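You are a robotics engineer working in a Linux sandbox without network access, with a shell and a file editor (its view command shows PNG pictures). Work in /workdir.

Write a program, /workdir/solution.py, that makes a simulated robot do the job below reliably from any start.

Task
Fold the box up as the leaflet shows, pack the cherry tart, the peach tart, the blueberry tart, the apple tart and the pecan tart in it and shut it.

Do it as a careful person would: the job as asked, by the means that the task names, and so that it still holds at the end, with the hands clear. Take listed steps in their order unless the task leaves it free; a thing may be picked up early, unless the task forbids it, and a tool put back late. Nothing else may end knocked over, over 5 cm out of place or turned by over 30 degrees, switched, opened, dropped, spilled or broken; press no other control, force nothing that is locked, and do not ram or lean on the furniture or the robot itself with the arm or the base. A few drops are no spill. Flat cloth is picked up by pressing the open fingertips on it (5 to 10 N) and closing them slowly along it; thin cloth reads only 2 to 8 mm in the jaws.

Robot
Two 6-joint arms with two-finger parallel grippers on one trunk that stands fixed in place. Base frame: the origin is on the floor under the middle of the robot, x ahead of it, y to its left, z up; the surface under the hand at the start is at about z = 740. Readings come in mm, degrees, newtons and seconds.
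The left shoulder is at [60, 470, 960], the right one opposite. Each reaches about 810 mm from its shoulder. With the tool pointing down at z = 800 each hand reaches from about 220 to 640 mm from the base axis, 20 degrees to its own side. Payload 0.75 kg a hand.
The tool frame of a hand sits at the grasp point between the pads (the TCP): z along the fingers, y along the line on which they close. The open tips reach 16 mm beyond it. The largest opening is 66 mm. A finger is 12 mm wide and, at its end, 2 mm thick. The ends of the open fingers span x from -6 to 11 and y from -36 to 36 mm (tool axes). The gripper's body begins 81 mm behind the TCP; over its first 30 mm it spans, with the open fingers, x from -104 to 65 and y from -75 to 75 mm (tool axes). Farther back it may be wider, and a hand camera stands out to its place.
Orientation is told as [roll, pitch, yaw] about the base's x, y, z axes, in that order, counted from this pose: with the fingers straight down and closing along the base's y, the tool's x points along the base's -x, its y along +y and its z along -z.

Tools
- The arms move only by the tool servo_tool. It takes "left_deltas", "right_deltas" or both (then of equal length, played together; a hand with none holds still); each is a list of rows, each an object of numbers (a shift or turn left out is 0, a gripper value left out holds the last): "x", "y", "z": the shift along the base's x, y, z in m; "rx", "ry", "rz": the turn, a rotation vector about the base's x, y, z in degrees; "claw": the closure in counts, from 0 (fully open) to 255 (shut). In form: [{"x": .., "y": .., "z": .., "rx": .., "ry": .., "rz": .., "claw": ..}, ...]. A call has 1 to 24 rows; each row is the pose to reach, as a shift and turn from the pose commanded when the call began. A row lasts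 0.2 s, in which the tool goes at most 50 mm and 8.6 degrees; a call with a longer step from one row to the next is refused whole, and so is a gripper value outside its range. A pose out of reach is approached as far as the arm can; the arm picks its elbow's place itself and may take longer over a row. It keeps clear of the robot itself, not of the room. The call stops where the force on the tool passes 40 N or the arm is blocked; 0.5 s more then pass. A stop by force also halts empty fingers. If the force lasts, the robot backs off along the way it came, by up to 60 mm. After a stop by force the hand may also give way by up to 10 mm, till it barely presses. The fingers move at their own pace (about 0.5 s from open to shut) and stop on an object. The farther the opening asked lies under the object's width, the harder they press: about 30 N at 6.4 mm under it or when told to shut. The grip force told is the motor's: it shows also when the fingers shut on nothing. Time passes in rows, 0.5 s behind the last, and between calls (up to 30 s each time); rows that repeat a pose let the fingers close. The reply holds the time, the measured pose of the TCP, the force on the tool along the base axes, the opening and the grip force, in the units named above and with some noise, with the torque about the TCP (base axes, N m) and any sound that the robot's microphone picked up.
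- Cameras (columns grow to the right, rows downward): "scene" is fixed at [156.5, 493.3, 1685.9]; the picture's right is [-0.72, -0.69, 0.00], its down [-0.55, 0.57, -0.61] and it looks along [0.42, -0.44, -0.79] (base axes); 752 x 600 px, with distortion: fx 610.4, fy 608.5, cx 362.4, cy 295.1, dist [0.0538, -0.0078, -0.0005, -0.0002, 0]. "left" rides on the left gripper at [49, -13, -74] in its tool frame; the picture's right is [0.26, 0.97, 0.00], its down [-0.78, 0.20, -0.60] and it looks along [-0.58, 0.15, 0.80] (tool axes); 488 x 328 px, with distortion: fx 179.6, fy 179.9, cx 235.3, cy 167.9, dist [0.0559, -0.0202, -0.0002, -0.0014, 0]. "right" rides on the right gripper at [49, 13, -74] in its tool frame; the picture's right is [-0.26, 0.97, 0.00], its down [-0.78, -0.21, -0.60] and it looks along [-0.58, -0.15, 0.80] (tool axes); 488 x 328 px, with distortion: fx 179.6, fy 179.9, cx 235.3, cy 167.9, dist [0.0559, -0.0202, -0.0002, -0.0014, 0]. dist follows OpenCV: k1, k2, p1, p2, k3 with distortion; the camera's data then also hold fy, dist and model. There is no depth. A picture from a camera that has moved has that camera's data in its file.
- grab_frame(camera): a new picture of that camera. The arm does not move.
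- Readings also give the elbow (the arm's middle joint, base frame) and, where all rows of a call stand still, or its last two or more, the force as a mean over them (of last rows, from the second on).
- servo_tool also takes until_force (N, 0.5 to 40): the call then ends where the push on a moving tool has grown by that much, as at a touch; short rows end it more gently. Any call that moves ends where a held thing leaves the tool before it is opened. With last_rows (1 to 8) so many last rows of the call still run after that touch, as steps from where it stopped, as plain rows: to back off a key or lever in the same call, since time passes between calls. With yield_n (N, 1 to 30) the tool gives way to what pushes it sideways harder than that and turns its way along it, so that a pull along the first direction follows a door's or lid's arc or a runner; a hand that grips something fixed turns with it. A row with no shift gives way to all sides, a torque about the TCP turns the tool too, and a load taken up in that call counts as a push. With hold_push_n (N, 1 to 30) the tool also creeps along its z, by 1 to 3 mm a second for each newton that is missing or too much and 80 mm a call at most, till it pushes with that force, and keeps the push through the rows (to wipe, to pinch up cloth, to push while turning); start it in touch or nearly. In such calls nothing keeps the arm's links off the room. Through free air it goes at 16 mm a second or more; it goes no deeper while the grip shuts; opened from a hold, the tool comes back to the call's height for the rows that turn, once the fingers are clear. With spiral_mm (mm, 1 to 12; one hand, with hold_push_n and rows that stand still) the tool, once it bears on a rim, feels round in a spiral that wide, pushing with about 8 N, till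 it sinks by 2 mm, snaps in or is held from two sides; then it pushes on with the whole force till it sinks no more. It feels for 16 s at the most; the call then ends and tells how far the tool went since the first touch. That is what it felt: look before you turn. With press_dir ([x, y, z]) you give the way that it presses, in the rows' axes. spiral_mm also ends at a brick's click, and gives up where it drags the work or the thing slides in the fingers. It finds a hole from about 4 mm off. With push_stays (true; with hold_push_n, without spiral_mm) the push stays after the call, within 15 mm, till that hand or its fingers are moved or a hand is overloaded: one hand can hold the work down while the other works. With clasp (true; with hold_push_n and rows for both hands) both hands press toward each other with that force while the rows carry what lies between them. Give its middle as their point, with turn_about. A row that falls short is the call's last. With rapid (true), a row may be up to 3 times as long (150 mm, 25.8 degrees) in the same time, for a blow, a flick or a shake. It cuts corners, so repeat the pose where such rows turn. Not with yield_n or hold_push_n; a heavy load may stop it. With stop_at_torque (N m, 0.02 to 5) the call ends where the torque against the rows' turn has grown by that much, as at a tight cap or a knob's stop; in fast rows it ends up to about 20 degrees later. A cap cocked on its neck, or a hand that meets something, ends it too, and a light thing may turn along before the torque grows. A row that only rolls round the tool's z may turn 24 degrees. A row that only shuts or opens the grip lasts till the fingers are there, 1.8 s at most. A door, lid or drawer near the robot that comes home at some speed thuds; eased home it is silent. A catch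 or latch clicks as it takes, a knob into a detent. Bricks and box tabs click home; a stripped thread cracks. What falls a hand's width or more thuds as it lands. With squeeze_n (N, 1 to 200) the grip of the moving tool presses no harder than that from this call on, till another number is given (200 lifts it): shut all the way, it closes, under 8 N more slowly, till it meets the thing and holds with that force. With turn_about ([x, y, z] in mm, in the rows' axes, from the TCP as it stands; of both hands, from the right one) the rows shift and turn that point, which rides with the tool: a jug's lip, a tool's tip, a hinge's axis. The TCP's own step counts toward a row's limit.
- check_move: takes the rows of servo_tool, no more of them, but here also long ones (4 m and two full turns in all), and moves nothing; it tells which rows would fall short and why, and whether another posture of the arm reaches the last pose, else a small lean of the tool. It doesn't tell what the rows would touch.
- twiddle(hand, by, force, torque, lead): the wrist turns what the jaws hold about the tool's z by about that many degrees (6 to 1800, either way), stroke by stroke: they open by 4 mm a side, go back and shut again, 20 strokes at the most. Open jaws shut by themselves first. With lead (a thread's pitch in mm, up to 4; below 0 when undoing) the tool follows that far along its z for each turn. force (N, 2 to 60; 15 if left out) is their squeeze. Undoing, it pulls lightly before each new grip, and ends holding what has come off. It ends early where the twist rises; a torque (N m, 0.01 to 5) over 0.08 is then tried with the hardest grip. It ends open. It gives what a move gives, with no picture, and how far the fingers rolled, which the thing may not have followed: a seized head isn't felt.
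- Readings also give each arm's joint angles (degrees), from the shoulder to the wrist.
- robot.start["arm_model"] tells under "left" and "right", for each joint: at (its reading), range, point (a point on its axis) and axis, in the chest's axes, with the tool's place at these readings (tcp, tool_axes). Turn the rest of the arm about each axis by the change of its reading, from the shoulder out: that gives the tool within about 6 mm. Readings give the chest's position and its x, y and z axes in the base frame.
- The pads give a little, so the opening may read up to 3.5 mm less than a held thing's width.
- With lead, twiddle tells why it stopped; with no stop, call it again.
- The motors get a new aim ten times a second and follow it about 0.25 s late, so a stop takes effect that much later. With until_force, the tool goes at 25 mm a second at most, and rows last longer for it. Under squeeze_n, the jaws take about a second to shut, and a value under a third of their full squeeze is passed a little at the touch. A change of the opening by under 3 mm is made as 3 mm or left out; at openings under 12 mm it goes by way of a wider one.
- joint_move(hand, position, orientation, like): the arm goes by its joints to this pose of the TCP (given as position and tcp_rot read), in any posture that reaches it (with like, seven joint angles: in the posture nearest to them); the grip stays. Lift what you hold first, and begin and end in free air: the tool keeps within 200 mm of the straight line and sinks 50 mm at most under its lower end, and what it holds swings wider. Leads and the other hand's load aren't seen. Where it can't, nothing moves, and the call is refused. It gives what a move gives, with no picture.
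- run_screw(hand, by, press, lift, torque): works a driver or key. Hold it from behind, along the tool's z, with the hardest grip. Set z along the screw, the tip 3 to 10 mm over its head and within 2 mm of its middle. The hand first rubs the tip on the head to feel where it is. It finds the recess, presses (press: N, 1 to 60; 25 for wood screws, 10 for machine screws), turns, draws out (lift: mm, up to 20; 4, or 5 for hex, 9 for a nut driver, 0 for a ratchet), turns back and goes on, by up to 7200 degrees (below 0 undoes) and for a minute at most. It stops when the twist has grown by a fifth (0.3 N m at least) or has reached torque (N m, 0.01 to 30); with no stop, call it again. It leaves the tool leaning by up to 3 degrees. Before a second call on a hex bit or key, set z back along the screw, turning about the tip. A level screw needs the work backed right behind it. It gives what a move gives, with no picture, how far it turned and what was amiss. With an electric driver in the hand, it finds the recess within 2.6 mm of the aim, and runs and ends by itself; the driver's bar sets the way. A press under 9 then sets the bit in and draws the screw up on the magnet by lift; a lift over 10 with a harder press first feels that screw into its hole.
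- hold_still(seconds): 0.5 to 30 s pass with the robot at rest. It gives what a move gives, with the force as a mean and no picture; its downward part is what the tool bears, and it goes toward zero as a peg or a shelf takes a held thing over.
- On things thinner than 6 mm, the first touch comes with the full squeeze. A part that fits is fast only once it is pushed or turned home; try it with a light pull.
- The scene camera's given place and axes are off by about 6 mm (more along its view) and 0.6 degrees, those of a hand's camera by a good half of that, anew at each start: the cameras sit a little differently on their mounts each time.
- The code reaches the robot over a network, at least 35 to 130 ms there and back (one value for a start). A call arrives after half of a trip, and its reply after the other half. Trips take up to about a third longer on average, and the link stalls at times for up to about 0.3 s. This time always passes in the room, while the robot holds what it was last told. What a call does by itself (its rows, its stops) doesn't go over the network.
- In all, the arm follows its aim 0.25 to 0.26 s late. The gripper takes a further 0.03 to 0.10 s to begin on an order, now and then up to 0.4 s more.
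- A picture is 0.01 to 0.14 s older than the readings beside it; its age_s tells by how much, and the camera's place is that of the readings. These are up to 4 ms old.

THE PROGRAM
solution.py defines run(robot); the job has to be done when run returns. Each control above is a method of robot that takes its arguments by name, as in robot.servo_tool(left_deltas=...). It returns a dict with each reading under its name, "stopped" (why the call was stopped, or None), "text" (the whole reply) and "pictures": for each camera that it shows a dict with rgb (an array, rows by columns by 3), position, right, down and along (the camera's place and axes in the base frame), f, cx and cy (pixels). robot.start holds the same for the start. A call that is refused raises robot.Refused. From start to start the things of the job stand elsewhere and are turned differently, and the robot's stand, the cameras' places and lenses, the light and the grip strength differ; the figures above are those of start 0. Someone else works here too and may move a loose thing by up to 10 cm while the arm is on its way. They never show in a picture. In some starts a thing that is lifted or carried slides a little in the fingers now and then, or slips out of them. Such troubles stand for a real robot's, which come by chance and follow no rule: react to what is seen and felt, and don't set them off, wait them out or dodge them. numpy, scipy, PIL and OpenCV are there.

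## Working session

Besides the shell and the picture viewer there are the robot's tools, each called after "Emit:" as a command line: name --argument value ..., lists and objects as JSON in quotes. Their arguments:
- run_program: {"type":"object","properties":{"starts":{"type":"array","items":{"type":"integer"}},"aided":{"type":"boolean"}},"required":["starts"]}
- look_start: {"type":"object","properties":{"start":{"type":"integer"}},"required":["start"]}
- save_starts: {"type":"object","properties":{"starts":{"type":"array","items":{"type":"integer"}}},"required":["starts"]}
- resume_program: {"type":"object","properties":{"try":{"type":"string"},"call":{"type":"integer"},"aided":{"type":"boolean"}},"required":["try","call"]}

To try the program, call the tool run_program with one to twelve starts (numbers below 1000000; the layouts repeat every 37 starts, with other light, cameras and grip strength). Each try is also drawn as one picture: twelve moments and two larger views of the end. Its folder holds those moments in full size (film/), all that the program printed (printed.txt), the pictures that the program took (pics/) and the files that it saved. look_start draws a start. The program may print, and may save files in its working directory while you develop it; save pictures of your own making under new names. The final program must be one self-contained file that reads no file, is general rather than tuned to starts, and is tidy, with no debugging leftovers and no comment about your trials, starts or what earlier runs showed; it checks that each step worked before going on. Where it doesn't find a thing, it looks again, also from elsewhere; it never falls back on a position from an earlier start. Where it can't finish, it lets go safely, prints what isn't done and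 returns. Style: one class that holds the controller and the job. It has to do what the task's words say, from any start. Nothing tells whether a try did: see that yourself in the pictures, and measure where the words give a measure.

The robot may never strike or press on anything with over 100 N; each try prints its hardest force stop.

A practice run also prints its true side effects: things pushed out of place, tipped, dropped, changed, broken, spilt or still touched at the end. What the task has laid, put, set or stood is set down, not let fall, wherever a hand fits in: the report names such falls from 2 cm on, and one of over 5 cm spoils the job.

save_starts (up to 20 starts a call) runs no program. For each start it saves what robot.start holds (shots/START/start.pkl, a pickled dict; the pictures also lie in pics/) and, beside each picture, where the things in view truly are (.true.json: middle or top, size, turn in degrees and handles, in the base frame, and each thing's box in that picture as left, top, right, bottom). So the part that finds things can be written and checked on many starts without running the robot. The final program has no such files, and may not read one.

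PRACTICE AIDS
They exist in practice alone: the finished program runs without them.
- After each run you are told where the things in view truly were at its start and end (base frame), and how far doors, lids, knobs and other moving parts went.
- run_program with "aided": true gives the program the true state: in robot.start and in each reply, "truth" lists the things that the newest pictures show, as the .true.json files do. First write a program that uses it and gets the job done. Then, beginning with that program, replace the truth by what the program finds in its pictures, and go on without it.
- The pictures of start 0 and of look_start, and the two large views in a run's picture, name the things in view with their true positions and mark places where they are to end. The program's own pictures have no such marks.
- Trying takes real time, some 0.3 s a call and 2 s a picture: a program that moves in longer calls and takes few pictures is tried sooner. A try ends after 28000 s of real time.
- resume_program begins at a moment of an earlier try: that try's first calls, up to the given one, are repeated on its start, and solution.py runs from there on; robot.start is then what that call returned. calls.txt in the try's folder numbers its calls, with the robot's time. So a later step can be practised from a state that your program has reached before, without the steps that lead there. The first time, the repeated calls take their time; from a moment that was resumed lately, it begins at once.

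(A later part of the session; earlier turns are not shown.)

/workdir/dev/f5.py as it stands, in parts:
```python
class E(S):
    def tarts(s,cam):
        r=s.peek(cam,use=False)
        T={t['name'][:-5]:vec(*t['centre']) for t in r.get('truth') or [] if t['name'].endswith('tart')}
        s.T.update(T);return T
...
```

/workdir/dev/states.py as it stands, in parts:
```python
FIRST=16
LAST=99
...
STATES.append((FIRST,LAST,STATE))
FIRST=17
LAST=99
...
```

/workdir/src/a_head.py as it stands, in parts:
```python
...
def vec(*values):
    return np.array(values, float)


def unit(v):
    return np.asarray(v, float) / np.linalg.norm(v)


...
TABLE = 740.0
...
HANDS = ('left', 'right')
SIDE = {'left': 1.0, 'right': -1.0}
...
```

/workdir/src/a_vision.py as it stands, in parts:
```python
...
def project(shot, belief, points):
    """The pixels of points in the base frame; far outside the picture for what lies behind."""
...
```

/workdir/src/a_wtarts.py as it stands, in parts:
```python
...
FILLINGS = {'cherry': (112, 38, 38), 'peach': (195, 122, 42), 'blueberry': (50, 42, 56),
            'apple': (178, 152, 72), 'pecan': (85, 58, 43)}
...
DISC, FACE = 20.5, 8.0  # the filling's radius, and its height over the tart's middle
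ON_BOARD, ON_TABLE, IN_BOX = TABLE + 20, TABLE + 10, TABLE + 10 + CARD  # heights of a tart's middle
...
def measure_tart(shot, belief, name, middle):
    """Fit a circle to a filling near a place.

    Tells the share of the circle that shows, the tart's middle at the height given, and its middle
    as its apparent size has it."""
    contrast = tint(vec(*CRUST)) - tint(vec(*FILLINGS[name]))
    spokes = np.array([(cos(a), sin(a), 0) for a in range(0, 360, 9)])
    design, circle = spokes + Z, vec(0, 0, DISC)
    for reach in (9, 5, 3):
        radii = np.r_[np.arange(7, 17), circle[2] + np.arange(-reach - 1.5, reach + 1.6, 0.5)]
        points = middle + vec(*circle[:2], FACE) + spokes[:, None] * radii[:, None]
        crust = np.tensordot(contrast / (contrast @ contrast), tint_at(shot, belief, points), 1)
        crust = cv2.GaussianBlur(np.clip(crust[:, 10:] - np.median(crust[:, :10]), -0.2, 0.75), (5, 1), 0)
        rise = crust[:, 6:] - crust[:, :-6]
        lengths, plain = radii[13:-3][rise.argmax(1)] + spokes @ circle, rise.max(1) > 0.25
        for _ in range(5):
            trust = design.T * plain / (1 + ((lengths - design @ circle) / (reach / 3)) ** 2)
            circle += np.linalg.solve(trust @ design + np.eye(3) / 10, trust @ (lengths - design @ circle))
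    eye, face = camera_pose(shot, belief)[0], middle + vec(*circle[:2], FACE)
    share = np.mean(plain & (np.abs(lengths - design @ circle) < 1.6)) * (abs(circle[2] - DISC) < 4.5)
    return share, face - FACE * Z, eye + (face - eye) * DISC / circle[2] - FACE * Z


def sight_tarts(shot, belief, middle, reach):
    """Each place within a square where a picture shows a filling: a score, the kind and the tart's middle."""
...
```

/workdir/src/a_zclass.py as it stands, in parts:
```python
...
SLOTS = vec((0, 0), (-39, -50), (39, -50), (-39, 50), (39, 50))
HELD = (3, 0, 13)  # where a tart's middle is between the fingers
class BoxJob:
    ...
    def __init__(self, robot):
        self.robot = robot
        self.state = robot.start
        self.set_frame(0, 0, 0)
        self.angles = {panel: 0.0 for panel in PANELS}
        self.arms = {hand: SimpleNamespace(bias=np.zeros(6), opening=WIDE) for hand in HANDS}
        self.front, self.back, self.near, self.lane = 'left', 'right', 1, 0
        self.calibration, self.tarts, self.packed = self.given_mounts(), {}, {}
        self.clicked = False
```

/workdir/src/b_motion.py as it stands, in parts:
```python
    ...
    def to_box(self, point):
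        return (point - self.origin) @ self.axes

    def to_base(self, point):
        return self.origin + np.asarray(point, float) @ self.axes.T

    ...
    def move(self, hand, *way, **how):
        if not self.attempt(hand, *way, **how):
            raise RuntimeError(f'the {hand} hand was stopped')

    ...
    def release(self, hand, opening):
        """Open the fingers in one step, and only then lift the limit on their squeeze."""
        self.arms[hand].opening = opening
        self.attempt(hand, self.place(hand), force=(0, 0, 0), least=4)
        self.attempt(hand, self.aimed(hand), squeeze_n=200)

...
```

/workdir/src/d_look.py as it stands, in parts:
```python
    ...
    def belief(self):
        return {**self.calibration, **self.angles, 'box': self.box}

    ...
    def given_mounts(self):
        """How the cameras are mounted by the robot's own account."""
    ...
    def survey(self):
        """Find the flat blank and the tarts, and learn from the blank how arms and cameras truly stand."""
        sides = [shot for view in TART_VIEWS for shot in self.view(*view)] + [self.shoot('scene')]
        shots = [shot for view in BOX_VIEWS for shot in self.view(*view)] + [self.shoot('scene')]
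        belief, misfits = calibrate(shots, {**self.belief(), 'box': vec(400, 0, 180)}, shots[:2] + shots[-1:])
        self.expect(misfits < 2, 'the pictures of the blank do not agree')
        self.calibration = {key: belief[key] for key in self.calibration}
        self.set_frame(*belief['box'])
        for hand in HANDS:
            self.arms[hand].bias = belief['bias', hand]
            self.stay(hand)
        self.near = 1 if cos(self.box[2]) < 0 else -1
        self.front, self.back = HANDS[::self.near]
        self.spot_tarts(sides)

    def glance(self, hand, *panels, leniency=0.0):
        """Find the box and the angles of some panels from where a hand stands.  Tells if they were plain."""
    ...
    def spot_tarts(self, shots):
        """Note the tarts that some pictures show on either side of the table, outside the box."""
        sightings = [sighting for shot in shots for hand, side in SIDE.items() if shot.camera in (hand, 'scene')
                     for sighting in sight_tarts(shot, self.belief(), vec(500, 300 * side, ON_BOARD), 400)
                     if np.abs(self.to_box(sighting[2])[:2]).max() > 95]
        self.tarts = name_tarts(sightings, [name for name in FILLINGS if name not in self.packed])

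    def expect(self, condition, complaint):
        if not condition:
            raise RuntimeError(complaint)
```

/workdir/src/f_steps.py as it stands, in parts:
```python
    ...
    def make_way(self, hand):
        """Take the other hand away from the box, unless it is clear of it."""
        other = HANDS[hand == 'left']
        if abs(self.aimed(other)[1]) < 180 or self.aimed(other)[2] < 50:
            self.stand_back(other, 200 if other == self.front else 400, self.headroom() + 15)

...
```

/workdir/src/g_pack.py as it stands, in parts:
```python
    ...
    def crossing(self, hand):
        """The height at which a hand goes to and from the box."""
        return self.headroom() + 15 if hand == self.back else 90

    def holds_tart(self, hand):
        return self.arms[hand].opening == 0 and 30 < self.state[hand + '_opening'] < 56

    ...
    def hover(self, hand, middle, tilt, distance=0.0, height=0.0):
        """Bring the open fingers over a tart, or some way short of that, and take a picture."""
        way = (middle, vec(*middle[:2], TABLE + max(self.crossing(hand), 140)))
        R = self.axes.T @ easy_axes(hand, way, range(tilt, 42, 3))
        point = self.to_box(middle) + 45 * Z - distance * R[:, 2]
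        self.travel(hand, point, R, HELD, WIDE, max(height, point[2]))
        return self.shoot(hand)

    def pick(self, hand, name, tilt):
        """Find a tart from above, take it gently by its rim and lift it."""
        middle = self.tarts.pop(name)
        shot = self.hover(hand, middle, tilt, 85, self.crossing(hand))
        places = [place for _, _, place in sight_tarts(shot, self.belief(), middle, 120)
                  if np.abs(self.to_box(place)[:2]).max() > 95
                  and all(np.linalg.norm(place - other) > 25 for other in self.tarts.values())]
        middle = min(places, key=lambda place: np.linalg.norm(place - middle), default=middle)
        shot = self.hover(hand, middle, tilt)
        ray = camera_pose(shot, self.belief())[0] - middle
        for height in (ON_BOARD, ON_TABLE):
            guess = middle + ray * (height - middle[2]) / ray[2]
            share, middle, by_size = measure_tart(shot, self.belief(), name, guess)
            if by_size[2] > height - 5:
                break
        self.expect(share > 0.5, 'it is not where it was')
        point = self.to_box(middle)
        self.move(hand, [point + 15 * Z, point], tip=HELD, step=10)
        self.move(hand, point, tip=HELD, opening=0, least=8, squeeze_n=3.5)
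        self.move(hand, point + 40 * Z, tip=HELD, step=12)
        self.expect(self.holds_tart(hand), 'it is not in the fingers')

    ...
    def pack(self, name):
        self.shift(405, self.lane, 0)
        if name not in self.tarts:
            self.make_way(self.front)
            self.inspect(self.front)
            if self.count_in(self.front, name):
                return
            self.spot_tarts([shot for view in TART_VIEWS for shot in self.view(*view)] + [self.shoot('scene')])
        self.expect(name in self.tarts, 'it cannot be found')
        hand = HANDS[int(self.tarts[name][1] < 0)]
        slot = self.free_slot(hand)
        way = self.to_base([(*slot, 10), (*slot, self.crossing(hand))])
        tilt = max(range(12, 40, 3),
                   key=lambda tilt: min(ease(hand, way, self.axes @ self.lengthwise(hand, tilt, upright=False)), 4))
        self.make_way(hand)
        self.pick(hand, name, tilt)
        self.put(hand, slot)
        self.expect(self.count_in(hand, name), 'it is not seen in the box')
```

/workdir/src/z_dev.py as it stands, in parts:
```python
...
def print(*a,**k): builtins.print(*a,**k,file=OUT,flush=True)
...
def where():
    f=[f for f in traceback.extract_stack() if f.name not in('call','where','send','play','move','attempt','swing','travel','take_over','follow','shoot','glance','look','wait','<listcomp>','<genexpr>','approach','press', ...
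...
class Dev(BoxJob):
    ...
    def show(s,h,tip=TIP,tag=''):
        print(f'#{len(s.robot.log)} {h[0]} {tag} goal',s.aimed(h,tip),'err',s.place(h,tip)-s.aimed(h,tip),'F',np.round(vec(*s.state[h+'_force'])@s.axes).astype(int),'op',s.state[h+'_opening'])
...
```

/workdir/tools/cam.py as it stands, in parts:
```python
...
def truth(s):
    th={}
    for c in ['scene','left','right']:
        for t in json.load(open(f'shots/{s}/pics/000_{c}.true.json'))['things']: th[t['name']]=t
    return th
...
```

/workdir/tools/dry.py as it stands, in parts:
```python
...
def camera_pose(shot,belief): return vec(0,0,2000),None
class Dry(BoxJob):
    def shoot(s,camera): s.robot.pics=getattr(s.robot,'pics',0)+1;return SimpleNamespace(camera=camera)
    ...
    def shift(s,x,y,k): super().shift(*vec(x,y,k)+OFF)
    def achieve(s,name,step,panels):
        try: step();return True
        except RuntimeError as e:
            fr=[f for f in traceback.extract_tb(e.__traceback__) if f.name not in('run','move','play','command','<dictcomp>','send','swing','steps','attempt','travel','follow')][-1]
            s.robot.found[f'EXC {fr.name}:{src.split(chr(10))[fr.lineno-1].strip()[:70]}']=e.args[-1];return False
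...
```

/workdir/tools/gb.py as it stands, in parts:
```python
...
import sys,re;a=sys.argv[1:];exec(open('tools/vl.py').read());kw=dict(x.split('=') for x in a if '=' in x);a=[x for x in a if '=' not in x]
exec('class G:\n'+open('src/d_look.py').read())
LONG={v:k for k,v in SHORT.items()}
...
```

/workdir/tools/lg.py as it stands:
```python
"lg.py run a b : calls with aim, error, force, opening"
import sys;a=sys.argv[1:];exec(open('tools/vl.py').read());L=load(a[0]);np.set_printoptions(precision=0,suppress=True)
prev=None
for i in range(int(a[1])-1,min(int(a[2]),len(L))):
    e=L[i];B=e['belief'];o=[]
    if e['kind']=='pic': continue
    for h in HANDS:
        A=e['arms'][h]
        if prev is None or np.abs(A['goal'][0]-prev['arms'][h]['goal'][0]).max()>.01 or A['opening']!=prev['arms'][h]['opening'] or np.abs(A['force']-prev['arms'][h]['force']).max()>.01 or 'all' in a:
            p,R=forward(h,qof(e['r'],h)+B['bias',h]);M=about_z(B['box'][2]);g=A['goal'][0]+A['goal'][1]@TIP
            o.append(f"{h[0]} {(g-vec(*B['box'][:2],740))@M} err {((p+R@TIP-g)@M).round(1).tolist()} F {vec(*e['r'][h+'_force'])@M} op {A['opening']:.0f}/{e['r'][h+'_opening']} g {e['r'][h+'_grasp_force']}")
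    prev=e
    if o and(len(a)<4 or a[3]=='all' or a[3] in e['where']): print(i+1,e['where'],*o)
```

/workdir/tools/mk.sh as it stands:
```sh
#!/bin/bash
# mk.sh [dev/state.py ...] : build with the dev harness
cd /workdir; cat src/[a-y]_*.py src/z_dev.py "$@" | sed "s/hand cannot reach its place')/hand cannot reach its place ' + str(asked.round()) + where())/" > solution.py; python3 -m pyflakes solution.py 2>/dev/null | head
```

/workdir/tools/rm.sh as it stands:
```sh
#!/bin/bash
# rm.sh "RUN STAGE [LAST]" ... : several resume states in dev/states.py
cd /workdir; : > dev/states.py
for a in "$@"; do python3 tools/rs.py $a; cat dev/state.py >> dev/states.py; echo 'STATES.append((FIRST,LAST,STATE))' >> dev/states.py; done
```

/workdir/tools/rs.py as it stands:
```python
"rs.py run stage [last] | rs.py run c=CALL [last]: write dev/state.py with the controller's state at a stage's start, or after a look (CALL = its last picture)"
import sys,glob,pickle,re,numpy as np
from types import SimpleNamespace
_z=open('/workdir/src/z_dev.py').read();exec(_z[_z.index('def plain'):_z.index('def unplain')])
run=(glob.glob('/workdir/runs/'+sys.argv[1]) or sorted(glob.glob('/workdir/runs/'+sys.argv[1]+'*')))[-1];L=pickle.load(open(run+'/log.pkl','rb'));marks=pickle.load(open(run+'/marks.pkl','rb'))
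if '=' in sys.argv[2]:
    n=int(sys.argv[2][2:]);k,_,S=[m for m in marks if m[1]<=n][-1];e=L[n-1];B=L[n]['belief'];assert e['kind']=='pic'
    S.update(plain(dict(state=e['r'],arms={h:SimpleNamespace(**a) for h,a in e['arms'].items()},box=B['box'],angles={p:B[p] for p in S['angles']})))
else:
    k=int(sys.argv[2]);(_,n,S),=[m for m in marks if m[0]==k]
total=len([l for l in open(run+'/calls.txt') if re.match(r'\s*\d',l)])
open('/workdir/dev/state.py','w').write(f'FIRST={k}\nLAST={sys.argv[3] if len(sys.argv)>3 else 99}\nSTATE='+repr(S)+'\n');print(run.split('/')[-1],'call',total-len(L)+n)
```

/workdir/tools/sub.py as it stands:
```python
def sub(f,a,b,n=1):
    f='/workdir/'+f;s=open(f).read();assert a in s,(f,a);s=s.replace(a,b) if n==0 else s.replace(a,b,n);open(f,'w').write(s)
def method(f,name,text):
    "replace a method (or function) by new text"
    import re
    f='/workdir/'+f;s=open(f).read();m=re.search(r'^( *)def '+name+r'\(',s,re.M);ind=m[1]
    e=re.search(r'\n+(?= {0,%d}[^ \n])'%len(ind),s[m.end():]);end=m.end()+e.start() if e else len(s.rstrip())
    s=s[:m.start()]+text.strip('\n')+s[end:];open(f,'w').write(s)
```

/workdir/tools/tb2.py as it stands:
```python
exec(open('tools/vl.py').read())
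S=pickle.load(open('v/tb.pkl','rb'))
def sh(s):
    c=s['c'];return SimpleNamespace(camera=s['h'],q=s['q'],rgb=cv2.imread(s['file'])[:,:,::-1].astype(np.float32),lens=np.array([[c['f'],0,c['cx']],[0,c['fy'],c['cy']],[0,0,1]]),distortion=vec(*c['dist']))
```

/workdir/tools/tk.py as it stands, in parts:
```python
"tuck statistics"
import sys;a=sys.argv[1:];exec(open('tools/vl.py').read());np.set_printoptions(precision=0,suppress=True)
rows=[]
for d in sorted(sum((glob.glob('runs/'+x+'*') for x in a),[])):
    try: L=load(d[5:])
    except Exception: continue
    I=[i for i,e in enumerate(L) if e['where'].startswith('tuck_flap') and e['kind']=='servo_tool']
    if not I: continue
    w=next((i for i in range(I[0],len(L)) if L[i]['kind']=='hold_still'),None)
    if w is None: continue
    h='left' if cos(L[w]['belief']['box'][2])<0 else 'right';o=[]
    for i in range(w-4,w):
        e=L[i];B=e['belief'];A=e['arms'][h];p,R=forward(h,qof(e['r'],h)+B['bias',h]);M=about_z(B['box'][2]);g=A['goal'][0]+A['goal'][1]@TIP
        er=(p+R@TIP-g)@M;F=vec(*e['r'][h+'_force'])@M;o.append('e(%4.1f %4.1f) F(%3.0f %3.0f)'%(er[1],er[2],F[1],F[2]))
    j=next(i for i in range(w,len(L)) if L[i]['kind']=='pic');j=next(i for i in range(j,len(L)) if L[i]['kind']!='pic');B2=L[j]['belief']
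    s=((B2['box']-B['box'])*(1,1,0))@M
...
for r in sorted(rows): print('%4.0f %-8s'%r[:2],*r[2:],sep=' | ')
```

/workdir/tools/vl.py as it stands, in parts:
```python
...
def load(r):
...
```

```bash
cd /workdir; cat runs/069_start255/out.txt runs/070_start293/out.txt | cut -c1-170; python3 tools/tk.py 069; python3 tools/lg.py 069 12 26 | cut -c1-200
```

```text
== 16 shut the box call 0 t 1083 box [403.  20. 180.] lane 20
[11 l tuck_flap] 0.94  was(-4 4 -1) true(-1 -3 1) lid=62/59
[27 l inspect] 0.90  was(-3 0 -0) true(-2 -6 1) back=90/88 lid=92/94
== 17 withdraw call 28 t 1144 box [396.  24. 181.] lane 20
time 1157.8 calls 37
== 17 withdraw call 0 t 1176 box [400.  47. 180.] lane 20
time 1189.9 calls 9
  -0 069_255  | e(-1.1 -3.5) F( -3   4) | e( 2.2  5.0) F( -8  15) | e(-0.9 -5.1) F( -5   1) | e(-0.9 -3.6) F(  2   3) | back 90 lid 92
13 tuck_flap:1496 l [ -0. -74. 102.] err [2.0, -1.1, -3.0] F [-6.  7. -0.] op 49/48.3 g 0.0 r [ -4.  12. 101.] err [-1.2, -1.0, 1.7] F [3. 2. 1.] op 0/0.0 g 26.1
14 tuck_flap:1497 r [ -4.  27. 126.] err [0.4, 0.5, -0.5] F [-6. -5. -3.] op 0/0.0 g 26.2
15 tuck_flap:1498 r [  0. 120.  40.] err [2.4, 0.9, -1.3] F [4. 3. 2.] op 0/0.0 g 26.4
16 tuck_flap:1500 r [  0. 100.  40.] err [0.4, 0.8, 0.2] F [5. 4. 3.] op 0/0.0 g 25.2
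17 tuck_flap:1502 l [  0. -64.  92.] err [2.8, -1.1, -3.5] F [-1. -3.  4.] op 34/31.5 g 1.2 r [  0. 100.  40.] err [0.3, -0.5, -0.4] F [2. 8. 3.] op 0/0.0 g 25.6
18 tuck_flap:1503 l [ -0. -70.  57.] err [3.1, 2.2, 5.0] F [ 4. -8. 15.] op 36/34.2 g 0.1
19 tuck_flap:1507 l [ -0. -88.  74.] err [0.9, -0.9, -5.1] F [ 6. -5.  1.] op 60/60.0 g 0.1 r [  0. 103.  40.] err [2.3, -0.8, 0.8] F [-4. -3. -3.] op 0/0.0 g 25.9
20 press_lid:1523 l [ -0. -91.  49.] err [1.6, -0.9, -3.6] F [-1.  2.  3.] op 60/60.3 g 0.6
22 press_lid:1525 r [ -0. 128.  65.] err [0.7, -0.2, -0.3] F [-5. -3. -5.] op 0/0.0 g 25.8
23 stand_back:969 r [ -0. 128. 130.] err [-1.9, 0.1, -0.5] F [ 0. -1. -4.] op 0/0.0 g 26.0
24 stand_back:969 r [ -0. 190. 130.] err [1.1, -0.6, -0.3] F [-5. -3. -3.] op 0/0.0 g 26.1
25 inspect:922 l [ -0. -91. 130.] err [-1.0, -2.2, -6.0] F [ 0. -1. -3.] op 60/60.0 g 0.1
26 inspect:922 l [ 10. -90. 130.] err [2.6, -1.1, -4.8] F [-6.  5. -1.] op 66/66.0 g 0.0
```

```bash
cd /workdir && python3 - <<'E'
s=open('dev/states.py').read().replace('FIRST=17','FIRST=16');open('dev/states.py','w').write(s)
E
grep -E "^FIRST" dev/states.py; tools/mk.sh dev/states.py
```

```text
FIRST=16
FIRST=16
FIRST=16
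FIRST=16
FIRST=11
```

Emit:
resume_program --try "068_start293" --call 661 --aided true

```text
start 293: the program ran to its end; ended at 1225 s after 26 calls; force stops 0; side effects: none; picture: runs/071_start293/film.png
truly, at the start (base frame, mm): box middle [474.0, -2.0, 741.0], turned 163.0 degrees; cherry tart middle [321.0, -443.0, 760.0], turned -99.0 degrees; box inside top [474.0, -4.0, 743.0], turned 163.0 degrees; peach tart middle [410.0, -462.0, 760.0], turned -59.0 degrees; blueberry tart middle [499.0, -472.0, 760.0], turned -19.0 degrees; apple tart middle [501.0, 378.0, 760.0], turned -38.0 degrees; pecan tart middle [540.0, 292.0, 760.0], turned 2.0 degrees; box lid flap middle [374.0, -335.0, 741.0], turned to 0.0 degrees (shut 90.0, open 0.0); box lid middle [406.0, -229.0, 741.0], turned to 0.0 degrees (shut 90.0, open 0.0); box right side middle [363.0, 31.0, 741.0], turned to 0.0 degrees (shut 90.0, open 0.0); box right lid wing middle [304.0, -201.0, 741.0], turned to 0.0 degrees (shut 90.0, open 0.0); box left lid wing middle [507.0, -262.0, 741.0], turned to 0.0 degrees (shut 90.0, open 0.0); box right back ear middle [329.0, -84.0, 741.0], turned to 0.0 degrees (shut 90.0, open 0.0); cooling board middle [410.0, -459.0, 745.0], turned -99.0 degrees; box right front ear middle [399.0, 148.0, 741.0], turned to -0.0 degrees (shut 90.0, open 0.0); box back wall middle [439.0, -118.0, 741.0], turned to -0.0 degrees (shut 90.0, open 0.0)
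truly, at the end (base frame, mm): box wall top middle [396.0, 147.0, 789.0], turned to 91.2 degrees (shut 90.0, open 0.0); cooling board middle [521.0, 336.0, 745.0], turned -158.0 degrees; cooling board middle [410.0, -459.0, 745.0], turned -99.0 degrees; box front wall middle [396.0, 150.0, 766.0], turned to 89.4 degrees (shut 90.0, open 0.0); box inner wall middle [396.0, 143.0, 766.0], turned to 87.9 degrees (shut 90.0, open 0.0); box lid flap middle [396.0, 138.0, 763.0], turned to 85.2 degrees (shut 90.0, open 0.0); box lid middle [397.0, 46.0, 786.0], turned to 94.5 degrees (shut 90.0, open 0.0); box back wall middle [399.0, -45.0, 766.0], turned to 87.5 degrees (shut 90.0, open 0.0); box right side middle [306.0, 52.0, 766.0], turned to 89.6 degrees (shut 90.0, open 0.0); box right lid wing middle [312.0, 47.0, 767.0], turned to 93.9 degrees (shut 90.0, open 0.0); box left side middle [489.0, 54.0, 766.0], turned to 89.7 degrees (shut 90.0, open 0.0)
truly, parts that move: box lid flap turns from 90 (shut) to 0 (open) degrees: 0 at the start, 0 to 95.1 on the way, 85.2 at the end; box lid turns from 90 (shut) to 0 (open) degrees: 0 at the start, 0 to 94.6 on the way, 94.5 at the end; box right side turns from 90 (shut) to 0 (open) degrees: 0 at the start, 0 to 89.6 on the way, 89.6 at the end; box right lid wing turns from 90 (shut) to 0 (open) degrees: 0 at the start, 0 to 94.2 on the way, 93.9 at the end; box left lid wing turns from 90 (shut) to 0 (open) degrees: 0 at the start, 0 to 0 on the way, 0 at the end; box right back ear turns from 90 (shut) to 0 (open) degrees: 0 at the start, 0 to 0 on the way, 0 at the end; box right front ear turns from 90 (shut) to 0 (open) degrees: -0 at the start, -0 to -0 on the way, -0 at the end; box back wall turns from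 90 (shut) to 0 (open) degrees: -0 at the start, -0 to 90.5 on the way, 87.5 at the end
```

```bash
cd /workdir && python3 - <<'E'
import re,glob,pickle,numpy as np
exec(open('tools/tb2.py').read())
for d in sorted(glob.glob('runs/06[1478]_*')):
    try: T=open(d+'/out.txt').read()
    except: continue
    big=[l[:60] for l in T.split('\n') if (m:=re.search(r'was\((\S+) (\S+) (\S+)\)',l)) and (np.hypot(float(m[1]),float(m[2]))>22 or abs(float(m[3]))>8)]
    M=pickle.load(open(d+'/marks.pkl','rb'));known={k:np.array(v[1]) for k,v in M[1][2]['tarts'].items()} if len(M)>1 else {}
    mv=[(s['name'],(s['tip'][:2]-known[s['name']][:2]).round().tolist()) for s in S if s['run']==d[5:] and s['kind']=='close' and s['name'] in known and np.linalg.norm(s['tip'][:2]-known[s['name']][:2])>12]
    off=[l.strip()[:50] for l in T.split('\n') if (m:=re.search(r'in box \[\s*(\S+)\s+(\S+)\s*\]',l)) and min(np.linalg.norm(SLOTS-(float(m[1]),float(m[2])),axis=1))>7]
    if big or mv or off: print(d[5:],big[:4],mv,off)
E
```

```text
061_start23 ['[158 l inspect] 0.22/0.92  was(-43 -15 -7) true(3 2 -0) S-=6'] [] []
061_start3 ['[69 l inspect] 0.25/0.99  was(0 8 17) true(-4 -4 0)'] [] []
064_start1 ['[69 l inspect] 0.96  was(8 -7 13) true(-2 2 -0)'] [] []
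064_start13 ['[71 l inspect] 0.95  was(17 -16 10) true(-3 -2 0)'] [] ['in box [47.3 55.2] [45.2 51.5 13. ]', 'in box [ 46.2 -48.9] [ 41.5 -51.6  13. ]']
064_start27 ['[69 l inspect] 0.91  was(5 5 16) true(7 -2 1)', '[197 l inspect] 0.81  was(-46 -12 -7) true(7 -3 1) S-=61/61 '] [] []
064_start7 ['[158 l inspect] 0.96  was(-38 -10 -6) true(4 4 -0) S-=63/63 '] [] []
064_start9 ['[69 r inspect] 0.97  was(-15 10 -9) true(2 -2 -0)'] [] []
067_start10 ['[70 l inspect] 0.97  was(16 -3 17) true(-2 -1 -0)', '[92 l inspect] 0.98  was(18 -1 10) true(-2 0 -0)'] [] []
067_start18 ['[68 l inspect] 0.96  was(30 -3 13) true(-6 1 0)'] [] []
067_start20 ['[69 l inspect] 0.87  was(18 10 19) true(-4 -0 -0)', '[91 l inspect] 0.85  was(19 -0 11) true(-4 0 -0)'] [] []
067_start21 ['[70 l inspect] 0.98  was(26 4 1) true(6 0 0)', '[159 l inspect] 0.77  was(-41 -10 -7) true(6 -0 0) S-=61/61 '] [] []
067_start25 ['[68 l inspect] 0.97  was(1 11 15) true(-3 2 -0)'] [] []
068_start179 ['[69 l inspect] 0.95  was(3 4 14)'] [] []
068_start217 ['[69 l inspect] 0.96  was(-3 -6 9)'] [] []
068_start255 ['[653 l inspect] 0.90  was(1 35 -1) back=80 lid=95', '[695 r inspect] 0.76  was(7 -77 1) back=87 lid=94 flap=30', '[755 r inspect] 0.77  was(6 -85 -0) back=87 lid=94 flap=34'] [] ['in box [ 46.1 -51.8] None']
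068_start293 ['[69 l inspect] 0.96  was(33 7 13)', '[660 l inspect] 0.86  was(-2 26 -0) back=86 lid=89'] [] []
068_start369 [] [] ['in box [-38.  -57.6] None']
068_start372 ['[69 l inspect] 0.96  was(16 -2 11)'] [] []
068_start518 [] [] ['in box [45.4 46.9] None']
```

```bash
cd /workdir && python3 - <<'E'
exec(open('tools/tb2.py').read())
for name in FILLINGS:
    r=[]
    for s in S:
        if s['kind']=='close' and s['name']==name:
            share,mid,by=measure_tart(sh(s),s['belief'],name,vec(*s['tip'][:2],ON_BOARD))
            r.append((share,by[2]-ON_BOARD,np.linalg.norm(mid[:2]-s['tip'][:2])))
    a=np.array(r)
    print(name,len(r),'share',np.sort(a[:,0])[:3],'by size',np.percentile(a[:,1],[0,10,50,90,100]).round(1),'off',a[:,2].max().round(1))
P=[s for s in S if s['kind']=='close' and s['name']=='peach']
ims=[]
for s in P[::3][:12]:
    x=sh(s);st=np.arange(-36,36,.4);g=vec(*s['tip'][:2],ON_BOARD+8)+np.stack(np.meshgrid(st,st,0.,indexing='ij'),-1)[:,:,0]
    im=cv2.remap(x.rgb,project(x,s['belief'],g).astype(np.float32),None,cv2.INTER_CUBIC).clip(0,255).astype(np.uint8)[:,:,::-1].copy()
    share,mid,by=measure_tart(x,s['belief'],'peach',vec(*s['tip'][:2],ON_BOARD));cv2.putText(im,'%.0f'%(by[2]-ON_BOARD),(3,16),0,.6,(255,0,0),2);ims.append(im)
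show(ims,6,1)
E
```

```text
cherry 33 share [0.9  0.9  0.93] by size [-5.9 -2.7 -0.9  0.4  0.9] off 1.3
peach 33 share [0.78 0.82 0.85] by size [-3.7  1.2  5.1  9.6 12.9] off 1.9
blueberry 33 share [1. 1. 1.] by size [-7.1 -4.5 -2.5 -0.6  0.6] off 1.2
apple 34 share [0.95 0.95 1.  ] by size [-5.9 -3.8 -1.8 -0.5  1. ] off 3.0
pecan 33 share [1. 1. 1.] by size [-4.3 -1.6  0.3  1.6  2.3] off 1.6
```

View /workdir/v/a.png

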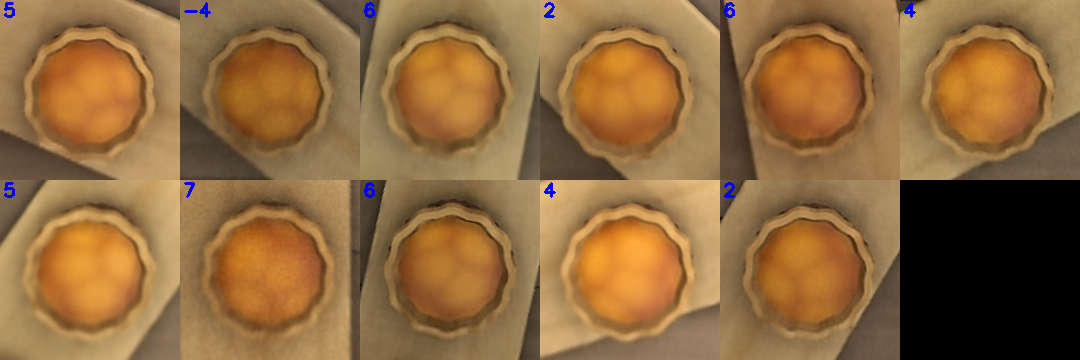

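```bash
cd /workdir && python3 - <<'E'
exec(open('tools/sub.py').read())
sub('src/a_wtarts.py',"""ON_BOARD, ON_TABLE""","""SEEN_DISC = {**dict.fromkeys(FILLINGS, 20.3), 'peach': 21.3}  # the radius at which its edge shows
ON_BOARD, ON_TABLE""")
sub('src/a_wtarts.py',"(face - eye) * DISC / circle[2]","(face - eye) * SEEN_DISC[name] / circle[2]")
method('src/g_pack.py','pick','''    def find_tart(self, hand, name, tilt):
        """Tell a tart's middle from two looks.  If it has been moved, its size tells whether it is on a board."""
        middle = self.tarts.pop(name)
        shot = self.hover(hand, middle, tilt, 85, self.crossing(hand))
        places = [place for _, _, place in sight_tarts(shot, self.belief(), middle, 120)
                  if np.abs(self.to_box(place)[:2]).max() > 95
                  and all(np.linalg.norm(place - other) > 25 for other in self.tarts.values())]
        middle = min(places, key=lambda place: np.linalg.norm(place - middle), default=middle)
        moved = all(np.linalg.norm(middle - place) > 20 for place in self.served)
        shot = self.hover(hand, middle, tilt)
        ray = camera_pose(shot, self.belief())[0] - middle
        for height in (ON_BOARD, ON_TABLE):
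            guess = middle + ray * (height - middle[2]) / ray[2]
            share, middle, by_size = measure_tart(shot, self.belief(), name, guess)
            if not moved or by_size[2] > height - 5:
                break
        self.expect(share > 0.5, 'it is not where it was')
        return middle

    def pick(self, hand, middle):
        """Take a tart gently by its rim and lift it."""
        point = self.to_box(middle)
        self.move(hand, [point + 15 * Z, point], tip=HELD, step=10)
        self.move(hand, point, tip=HELD, opening=0, least=8, squeeze_n=3.5)
        self.move(hand, point + 40 * Z, tip=HELD, step=12)
        self.expect(self.holds_tart(hand), 'it is not in the fingers')
''')
sub('src/g_pack.py',"self.pick(hand, name, tilt)","self.pick(hand, self.find_tart(hand, name, tilt))")
sub('src/d_look.py',"        self.spot_tarts(sides)\n","        self.spot_tarts(sides)\n        self.served = list(self.tarts.values())\n")
sub('src/a_zclass.py',"self.calibration, self.tarts, self.packed = self.given_mounts(), {}, {}","self.calibration, self.served, self.tarts, self.packed = self.given_mounts(), [], {}, {}")
E
grep -n "self.tarts\b" runs/068_start217/out.txt | head -2; grep "^box" runs/068_start217/out.txt | cut -c1-300
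cat > dev/x1.py <<'E'
_mt=measure_tart
def experiment(s):
    global measure_tart
    s.served=list(s.tarts.values());s.stage=10
    s.shift(405,s.lane,0)
    def spy(shot,belief,name,middle):
        r=_mt(shot,belief,name,middle)
        if where().startswith('find_tart') or 'find_tart' in [f.name for f in traceback.extract_stack()][-2:]: print('   size',name,'%.2f'%r[0],r[1],'by size %.1f'%(r[2][2]-TABLE))
        return r
    measure_tart=spy
    for name,off in (('cherry',None),('peach',(-60,-75)),('blueberry',(55,-70)),('apple',(-70,65)),('pecan',(30,-95))):
        if off:
            old=s.tarts[name];hand=HANDS[int(old[1]<0)];s.make_way(hand)
            mid=s.find_tart(hand,name,12);s.pick(hand,mid)
            others=list(s.tarts.values())
            if others: 
                near=min(others,key=lambda o:np.linalg.norm(o-mid));d=unit((near-mid)*(1,1,0)) if np.linalg.norm(near-mid)<130 else None
            else: d=None
            d=s.lastd if d is None else d;s.lastd=d;n=np.cross(d,Z);n=n if n@(vec(60,470*SIDE[hand],0)-mid*(1,1,0))+300*n[1]*SIDE[hand]>0 else -n
            new=s.to_box(vec(*(mid+88*n)[:2],ON_TABLE+1.5))
            s.move(hand,[new+50*Z,new+15*Z,new],tip=HELD,step=12);s.release(hand,62);s.move(hand,new+90*Z,tip=HELD,step=15)
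            s.robot.truth={};s.shoot(hand);print('MOVED',name,s.to_base(new),s.robot.truth.get(name+' tart'))
            s.tarts[name]=old
        s.achieve('pack '+name,partial(s.pack,name),('back','lid'))
    s.achieve('shut',s.shut,('back','lid','flap'));s.achieve('withdraw',s.withdraw,None)
E
python3 tools/rs.py 068_start217 11; tools/mk.sh dev/state.py dev/x1.py; python3 tools/dry.py 32 4
```

```text
box [331.5  72.4 158.4] bias [ 0.6  0.3 -0.2 -1.4 -0.7  1.2] [-0.1  0.  -0.4  1.1  0.4  3.1] tarts {'che': [519, -307], 'blu': [692, -274], 'pec': [337, 444], 'pea': [606, -297], 'app': [426, 415]}
068_start217 call 528
32 [120, 75] 
4 [20, -20] 
```

Emit:
resume_program --try "068_start217" --call 528 --aided true

```text
start 217: the program ran to its end; ended at 1273 s after 201 calls; force stops 0; side effects: none; picture: runs/072_start217/film.png
truly, at the start (base frame, mm): box middle [330.0, 70.0, 741.0], turned 159.0 degrees; cherry tart middle [516.0, -312.0, 760.0], turned -78.0 degrees; box inside top [329.0, 68.0, 743.0], turned 159.0 degrees; peach tart middle [605.0, -298.0, 760.0], turned -38.0 degrees; blueberry tart middle [692.0, -275.0, 760.0], turned 2.0 degrees; apple tart middle [424.0, 415.0, 760.0], turned -170.0 degrees; pecan tart middle [335.0, 444.0, 760.0], turned -130.0 degrees; box left back ear middle [394.0, -84.0, 741.0], turned to 0.0 degrees (shut 90.0, open 0.0); box left lid wing middle [341.0, -192.0, 741.0], turned to 0.0 degrees (shut 90.0, open 0.0); box front wall middle [374.0, 183.0, 741.0], turned to -0.0 degrees (shut 90.0, open 0.0); box back wall middle [286.0, -43.0, 741.0], turned to -0.0 degrees (shut 90.0, open 0.0); box lid middle [244.0, -150.0, 741.0], turned to -0.0 degrees (shut 90.0, open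 0.0); box wall top middle [384.0, 208.0, 741.0], turned to -0.0 degrees (shut 90.0, open 0.0); box right side middle [222.0, 112.0, 741.0], turned to 0.0 degrees (shut 90.0, open 0.0); box left side middle [438.0, 28.0, 741.0], turned to 0.0 degrees (shut 90.0, open 0.0); box right front ear middle [267.0, 226.0, 741.0], turned to -0.0 degrees (shut 90.0, open 0.0)
truly, at the end (base frame, mm): box wall top middle [401.0, 174.0, 790.0], turned to 88.1 degrees (shut 90.0, open 0.0); cooling board middle [379.0, 429.0, 745.0], turned 70.0 degrees; box front wall middle [401.0, 177.0, 766.0], turned to 89.4 degrees (shut 90.0, open 0.0); box inner wall middle [401.0, 170.0, 766.0], turned to 91.1 degrees (shut 90.0, open 0.0); box lid flap middle [401.0, 166.0, 768.0], turned to 86.6 degrees (shut 90.0, open 0.0); box lid middle [403.0, 73.0, 789.0], turned to 93.0 degrees (shut 90.0, open 0.0); cooling board middle [604.0, -295.0, 745.0], turned -78.0 degrees; box right lid wing middle [318.0, 75.0, 770.0], turned to 94.7 degrees (shut 90.0, open 0.0); box right side middle [311.0, 79.0, 766.0], turned to 89.8 degrees (shut 90.0, open 0.0); box left side middle [495.0, 82.0, 766.0], turned to 89.5 degrees (shut 90.0, open 0.0); box back wall middle [405.0, -17.0, 766.0], turned to 87.4 degrees (shut 90.0, open 0.0); leaflet middle [759.0, 208.0, 873.0], turned -87.0 degrees
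truly, parts that move: box left back ear turns from 90 (shut) to 0 (open) degrees: 0 at the start, -57.3 to 150.4 on the way, 89.4 at the end; box left lid wing turns from 90 (shut) to 0 (open) degrees: 0 at the start, 0 to 157 on the way, 87.8 at the end; box front wall turns from 90 (shut) to 0 (open) degrees: -0 at the start, -1.3 to 90.6 on the way, 89.4 at the end; box back wall turns from 90 (shut) to 0 (open) degrees: -0 at the start, -0.1 to 90.5 on the way, 87.4 at the end; box lid turns from 90 (shut) to 0 (open) degrees: -0 at the start, -3 to 93 on the way, 93 at the end; box wall top turns from 90 (shut) to 0 (open) degrees: -0 at the start, -0.1 to 97.4 on the way, 88.1 at the end; box right side turns from 90 (shut) to 0 (open) degrees: 0 at the start, 0 to 146.7 on the way, 89.8 at the end; box left side turns from 90 (shut) to 0 (open) degrees: 0 at the start, 0 to 154.3 on the way, 89.5 at the end
```

```bash
cd /workdir; cut -c1-230 runs/072_start217/out.txt
```

```text
[5 l slide_tray] 0.88  was(-2 0 -0) true(1 2 0)
[15 l inspect] 0.87  was(2 -1 -0) true(2 3 0)
== 11 pack cherry call 16 t 949 box [407.  79. 180.] lane 80
   size cherry 1.00 [ 517.2 -310.2  760. ] by size 20.8
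[31 r put] 0.77  was(0 -0 0) true(2 2 0)
   in box [1.3 0.5] [ 0.6 -0.  13. ]
   size peach 1.00 [ 605.6 -294.9  760. ] by size 20.0
MOVED peach [ 626.1 -380.5  751.5] {'name': 'peach tart', 'centre': [625.0, -383.0, 750.0], 'size': [52.0, 52.0, 20.0], 'yaw': -38.0, 'tilt': 0, 'foot_top_z': [740.0, 761.0]}
== 12 pack peach call 51 t 1011 box [408.  79. 180.] lane 80
   size peach 0.93 [ 618.  -379.1  760. ] by size 11.1
   size peach 0.85 [ 627.2 -379.6  750. ] by size 10.9
[64 r put] 0.81  was(-0 1 -0) true(2 3 0)
   in box [-38.2  49.5] [-39.6  51.6  13. ]
   size blueberry 1.00 [ 694.6 -272.1  760. ] by size 20.9
MOVED blueberry [ 715.1 -357.7  751.5] {'name': 'blueberry tart', 'centre': [711.0, -362.0, 750.0], 'size': [52.0, 52.0, 20.0], 'yaw': 2.0, 'tilt': 0, 'foot_top_z': [740.0, 761.0]}
== 13 pack blueberry call 84 t 1066 box [407.  80. 180.] lane 80
   size blueberry 1.00 [ 704.1 -358.6  760. ] by size 10.3
   size blueberry 1.00 [ 712.7 -358.8  750. ] by size 10.4
[97 r put] 0.84  was(2 -1 -0) true(2 2 0)
   in box [41.1 54.3] [40.2 54.3 13. ]
   size apple 1.00 [427.  415.9 760. ] by size 19.8
MOVED apple [453.1 499.9 751.5] {'name': 'apple tart', 'centre': [450.0, 501.0, 750.0], 'size': [52.0, 52.0, 20.0], 'yaw': -171.0, 'tilt': 0, 'foot_top_z': [740.0, 761.0]}
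== 14 pack apple call 117 t 1120 box [409.  78. 180.] lane 80
   size apple 1.00 [447.3 499.8 760. ] by size 9.4
   size apple 1.00 [452.6 501.3 750. ] by size 9.8
[128 l put] 0.85  was(-1 0 0) true(3 2 1)
   in box [-37.1 -49.7] [-34.2 -49.3  13. ]
   size pecan 1.00 [338. 444. 760.] by size 22.1
MOVED pecan [364.1 528.1 751.5] {'name': 'pecan tart', 'centre': [359.0, 529.0, 750.0], 'size': [52.0, 52.0, 20.0], 'yaw': -130.0, 'tilt': 0, 'foot_top_z': [740.0, 761.0]}
== 15 pack pecan call 147 t 1168 box [408.  79. 180.] lane 80
   size pecan 1.00 [356.3 529.6 760. ] by size 10.9
   size pecan 1.00 [361.8 528.8 750. ] by size 11.1
[158 l put] 0.79  was(-0 0 -0) true(2 3 0)
   in box [ 40.6 -51.1] [ 42.4 -50.3  13. ]
== 16 shut call 164 t 1195 box [408.  79. 180.] lane 80
[175 l tuck_flap] 0.86  was(-0 1 -0) true(2 2 0) lid=62/59
[191 l inspect] 0.92  was(-4 2 -1) true(1 2 0) back=89/87 lid=92/93
== 17 withdraw call 192 t 1257 box [404.  82. 181.] lane 80
time 1272.9 calls 201
```

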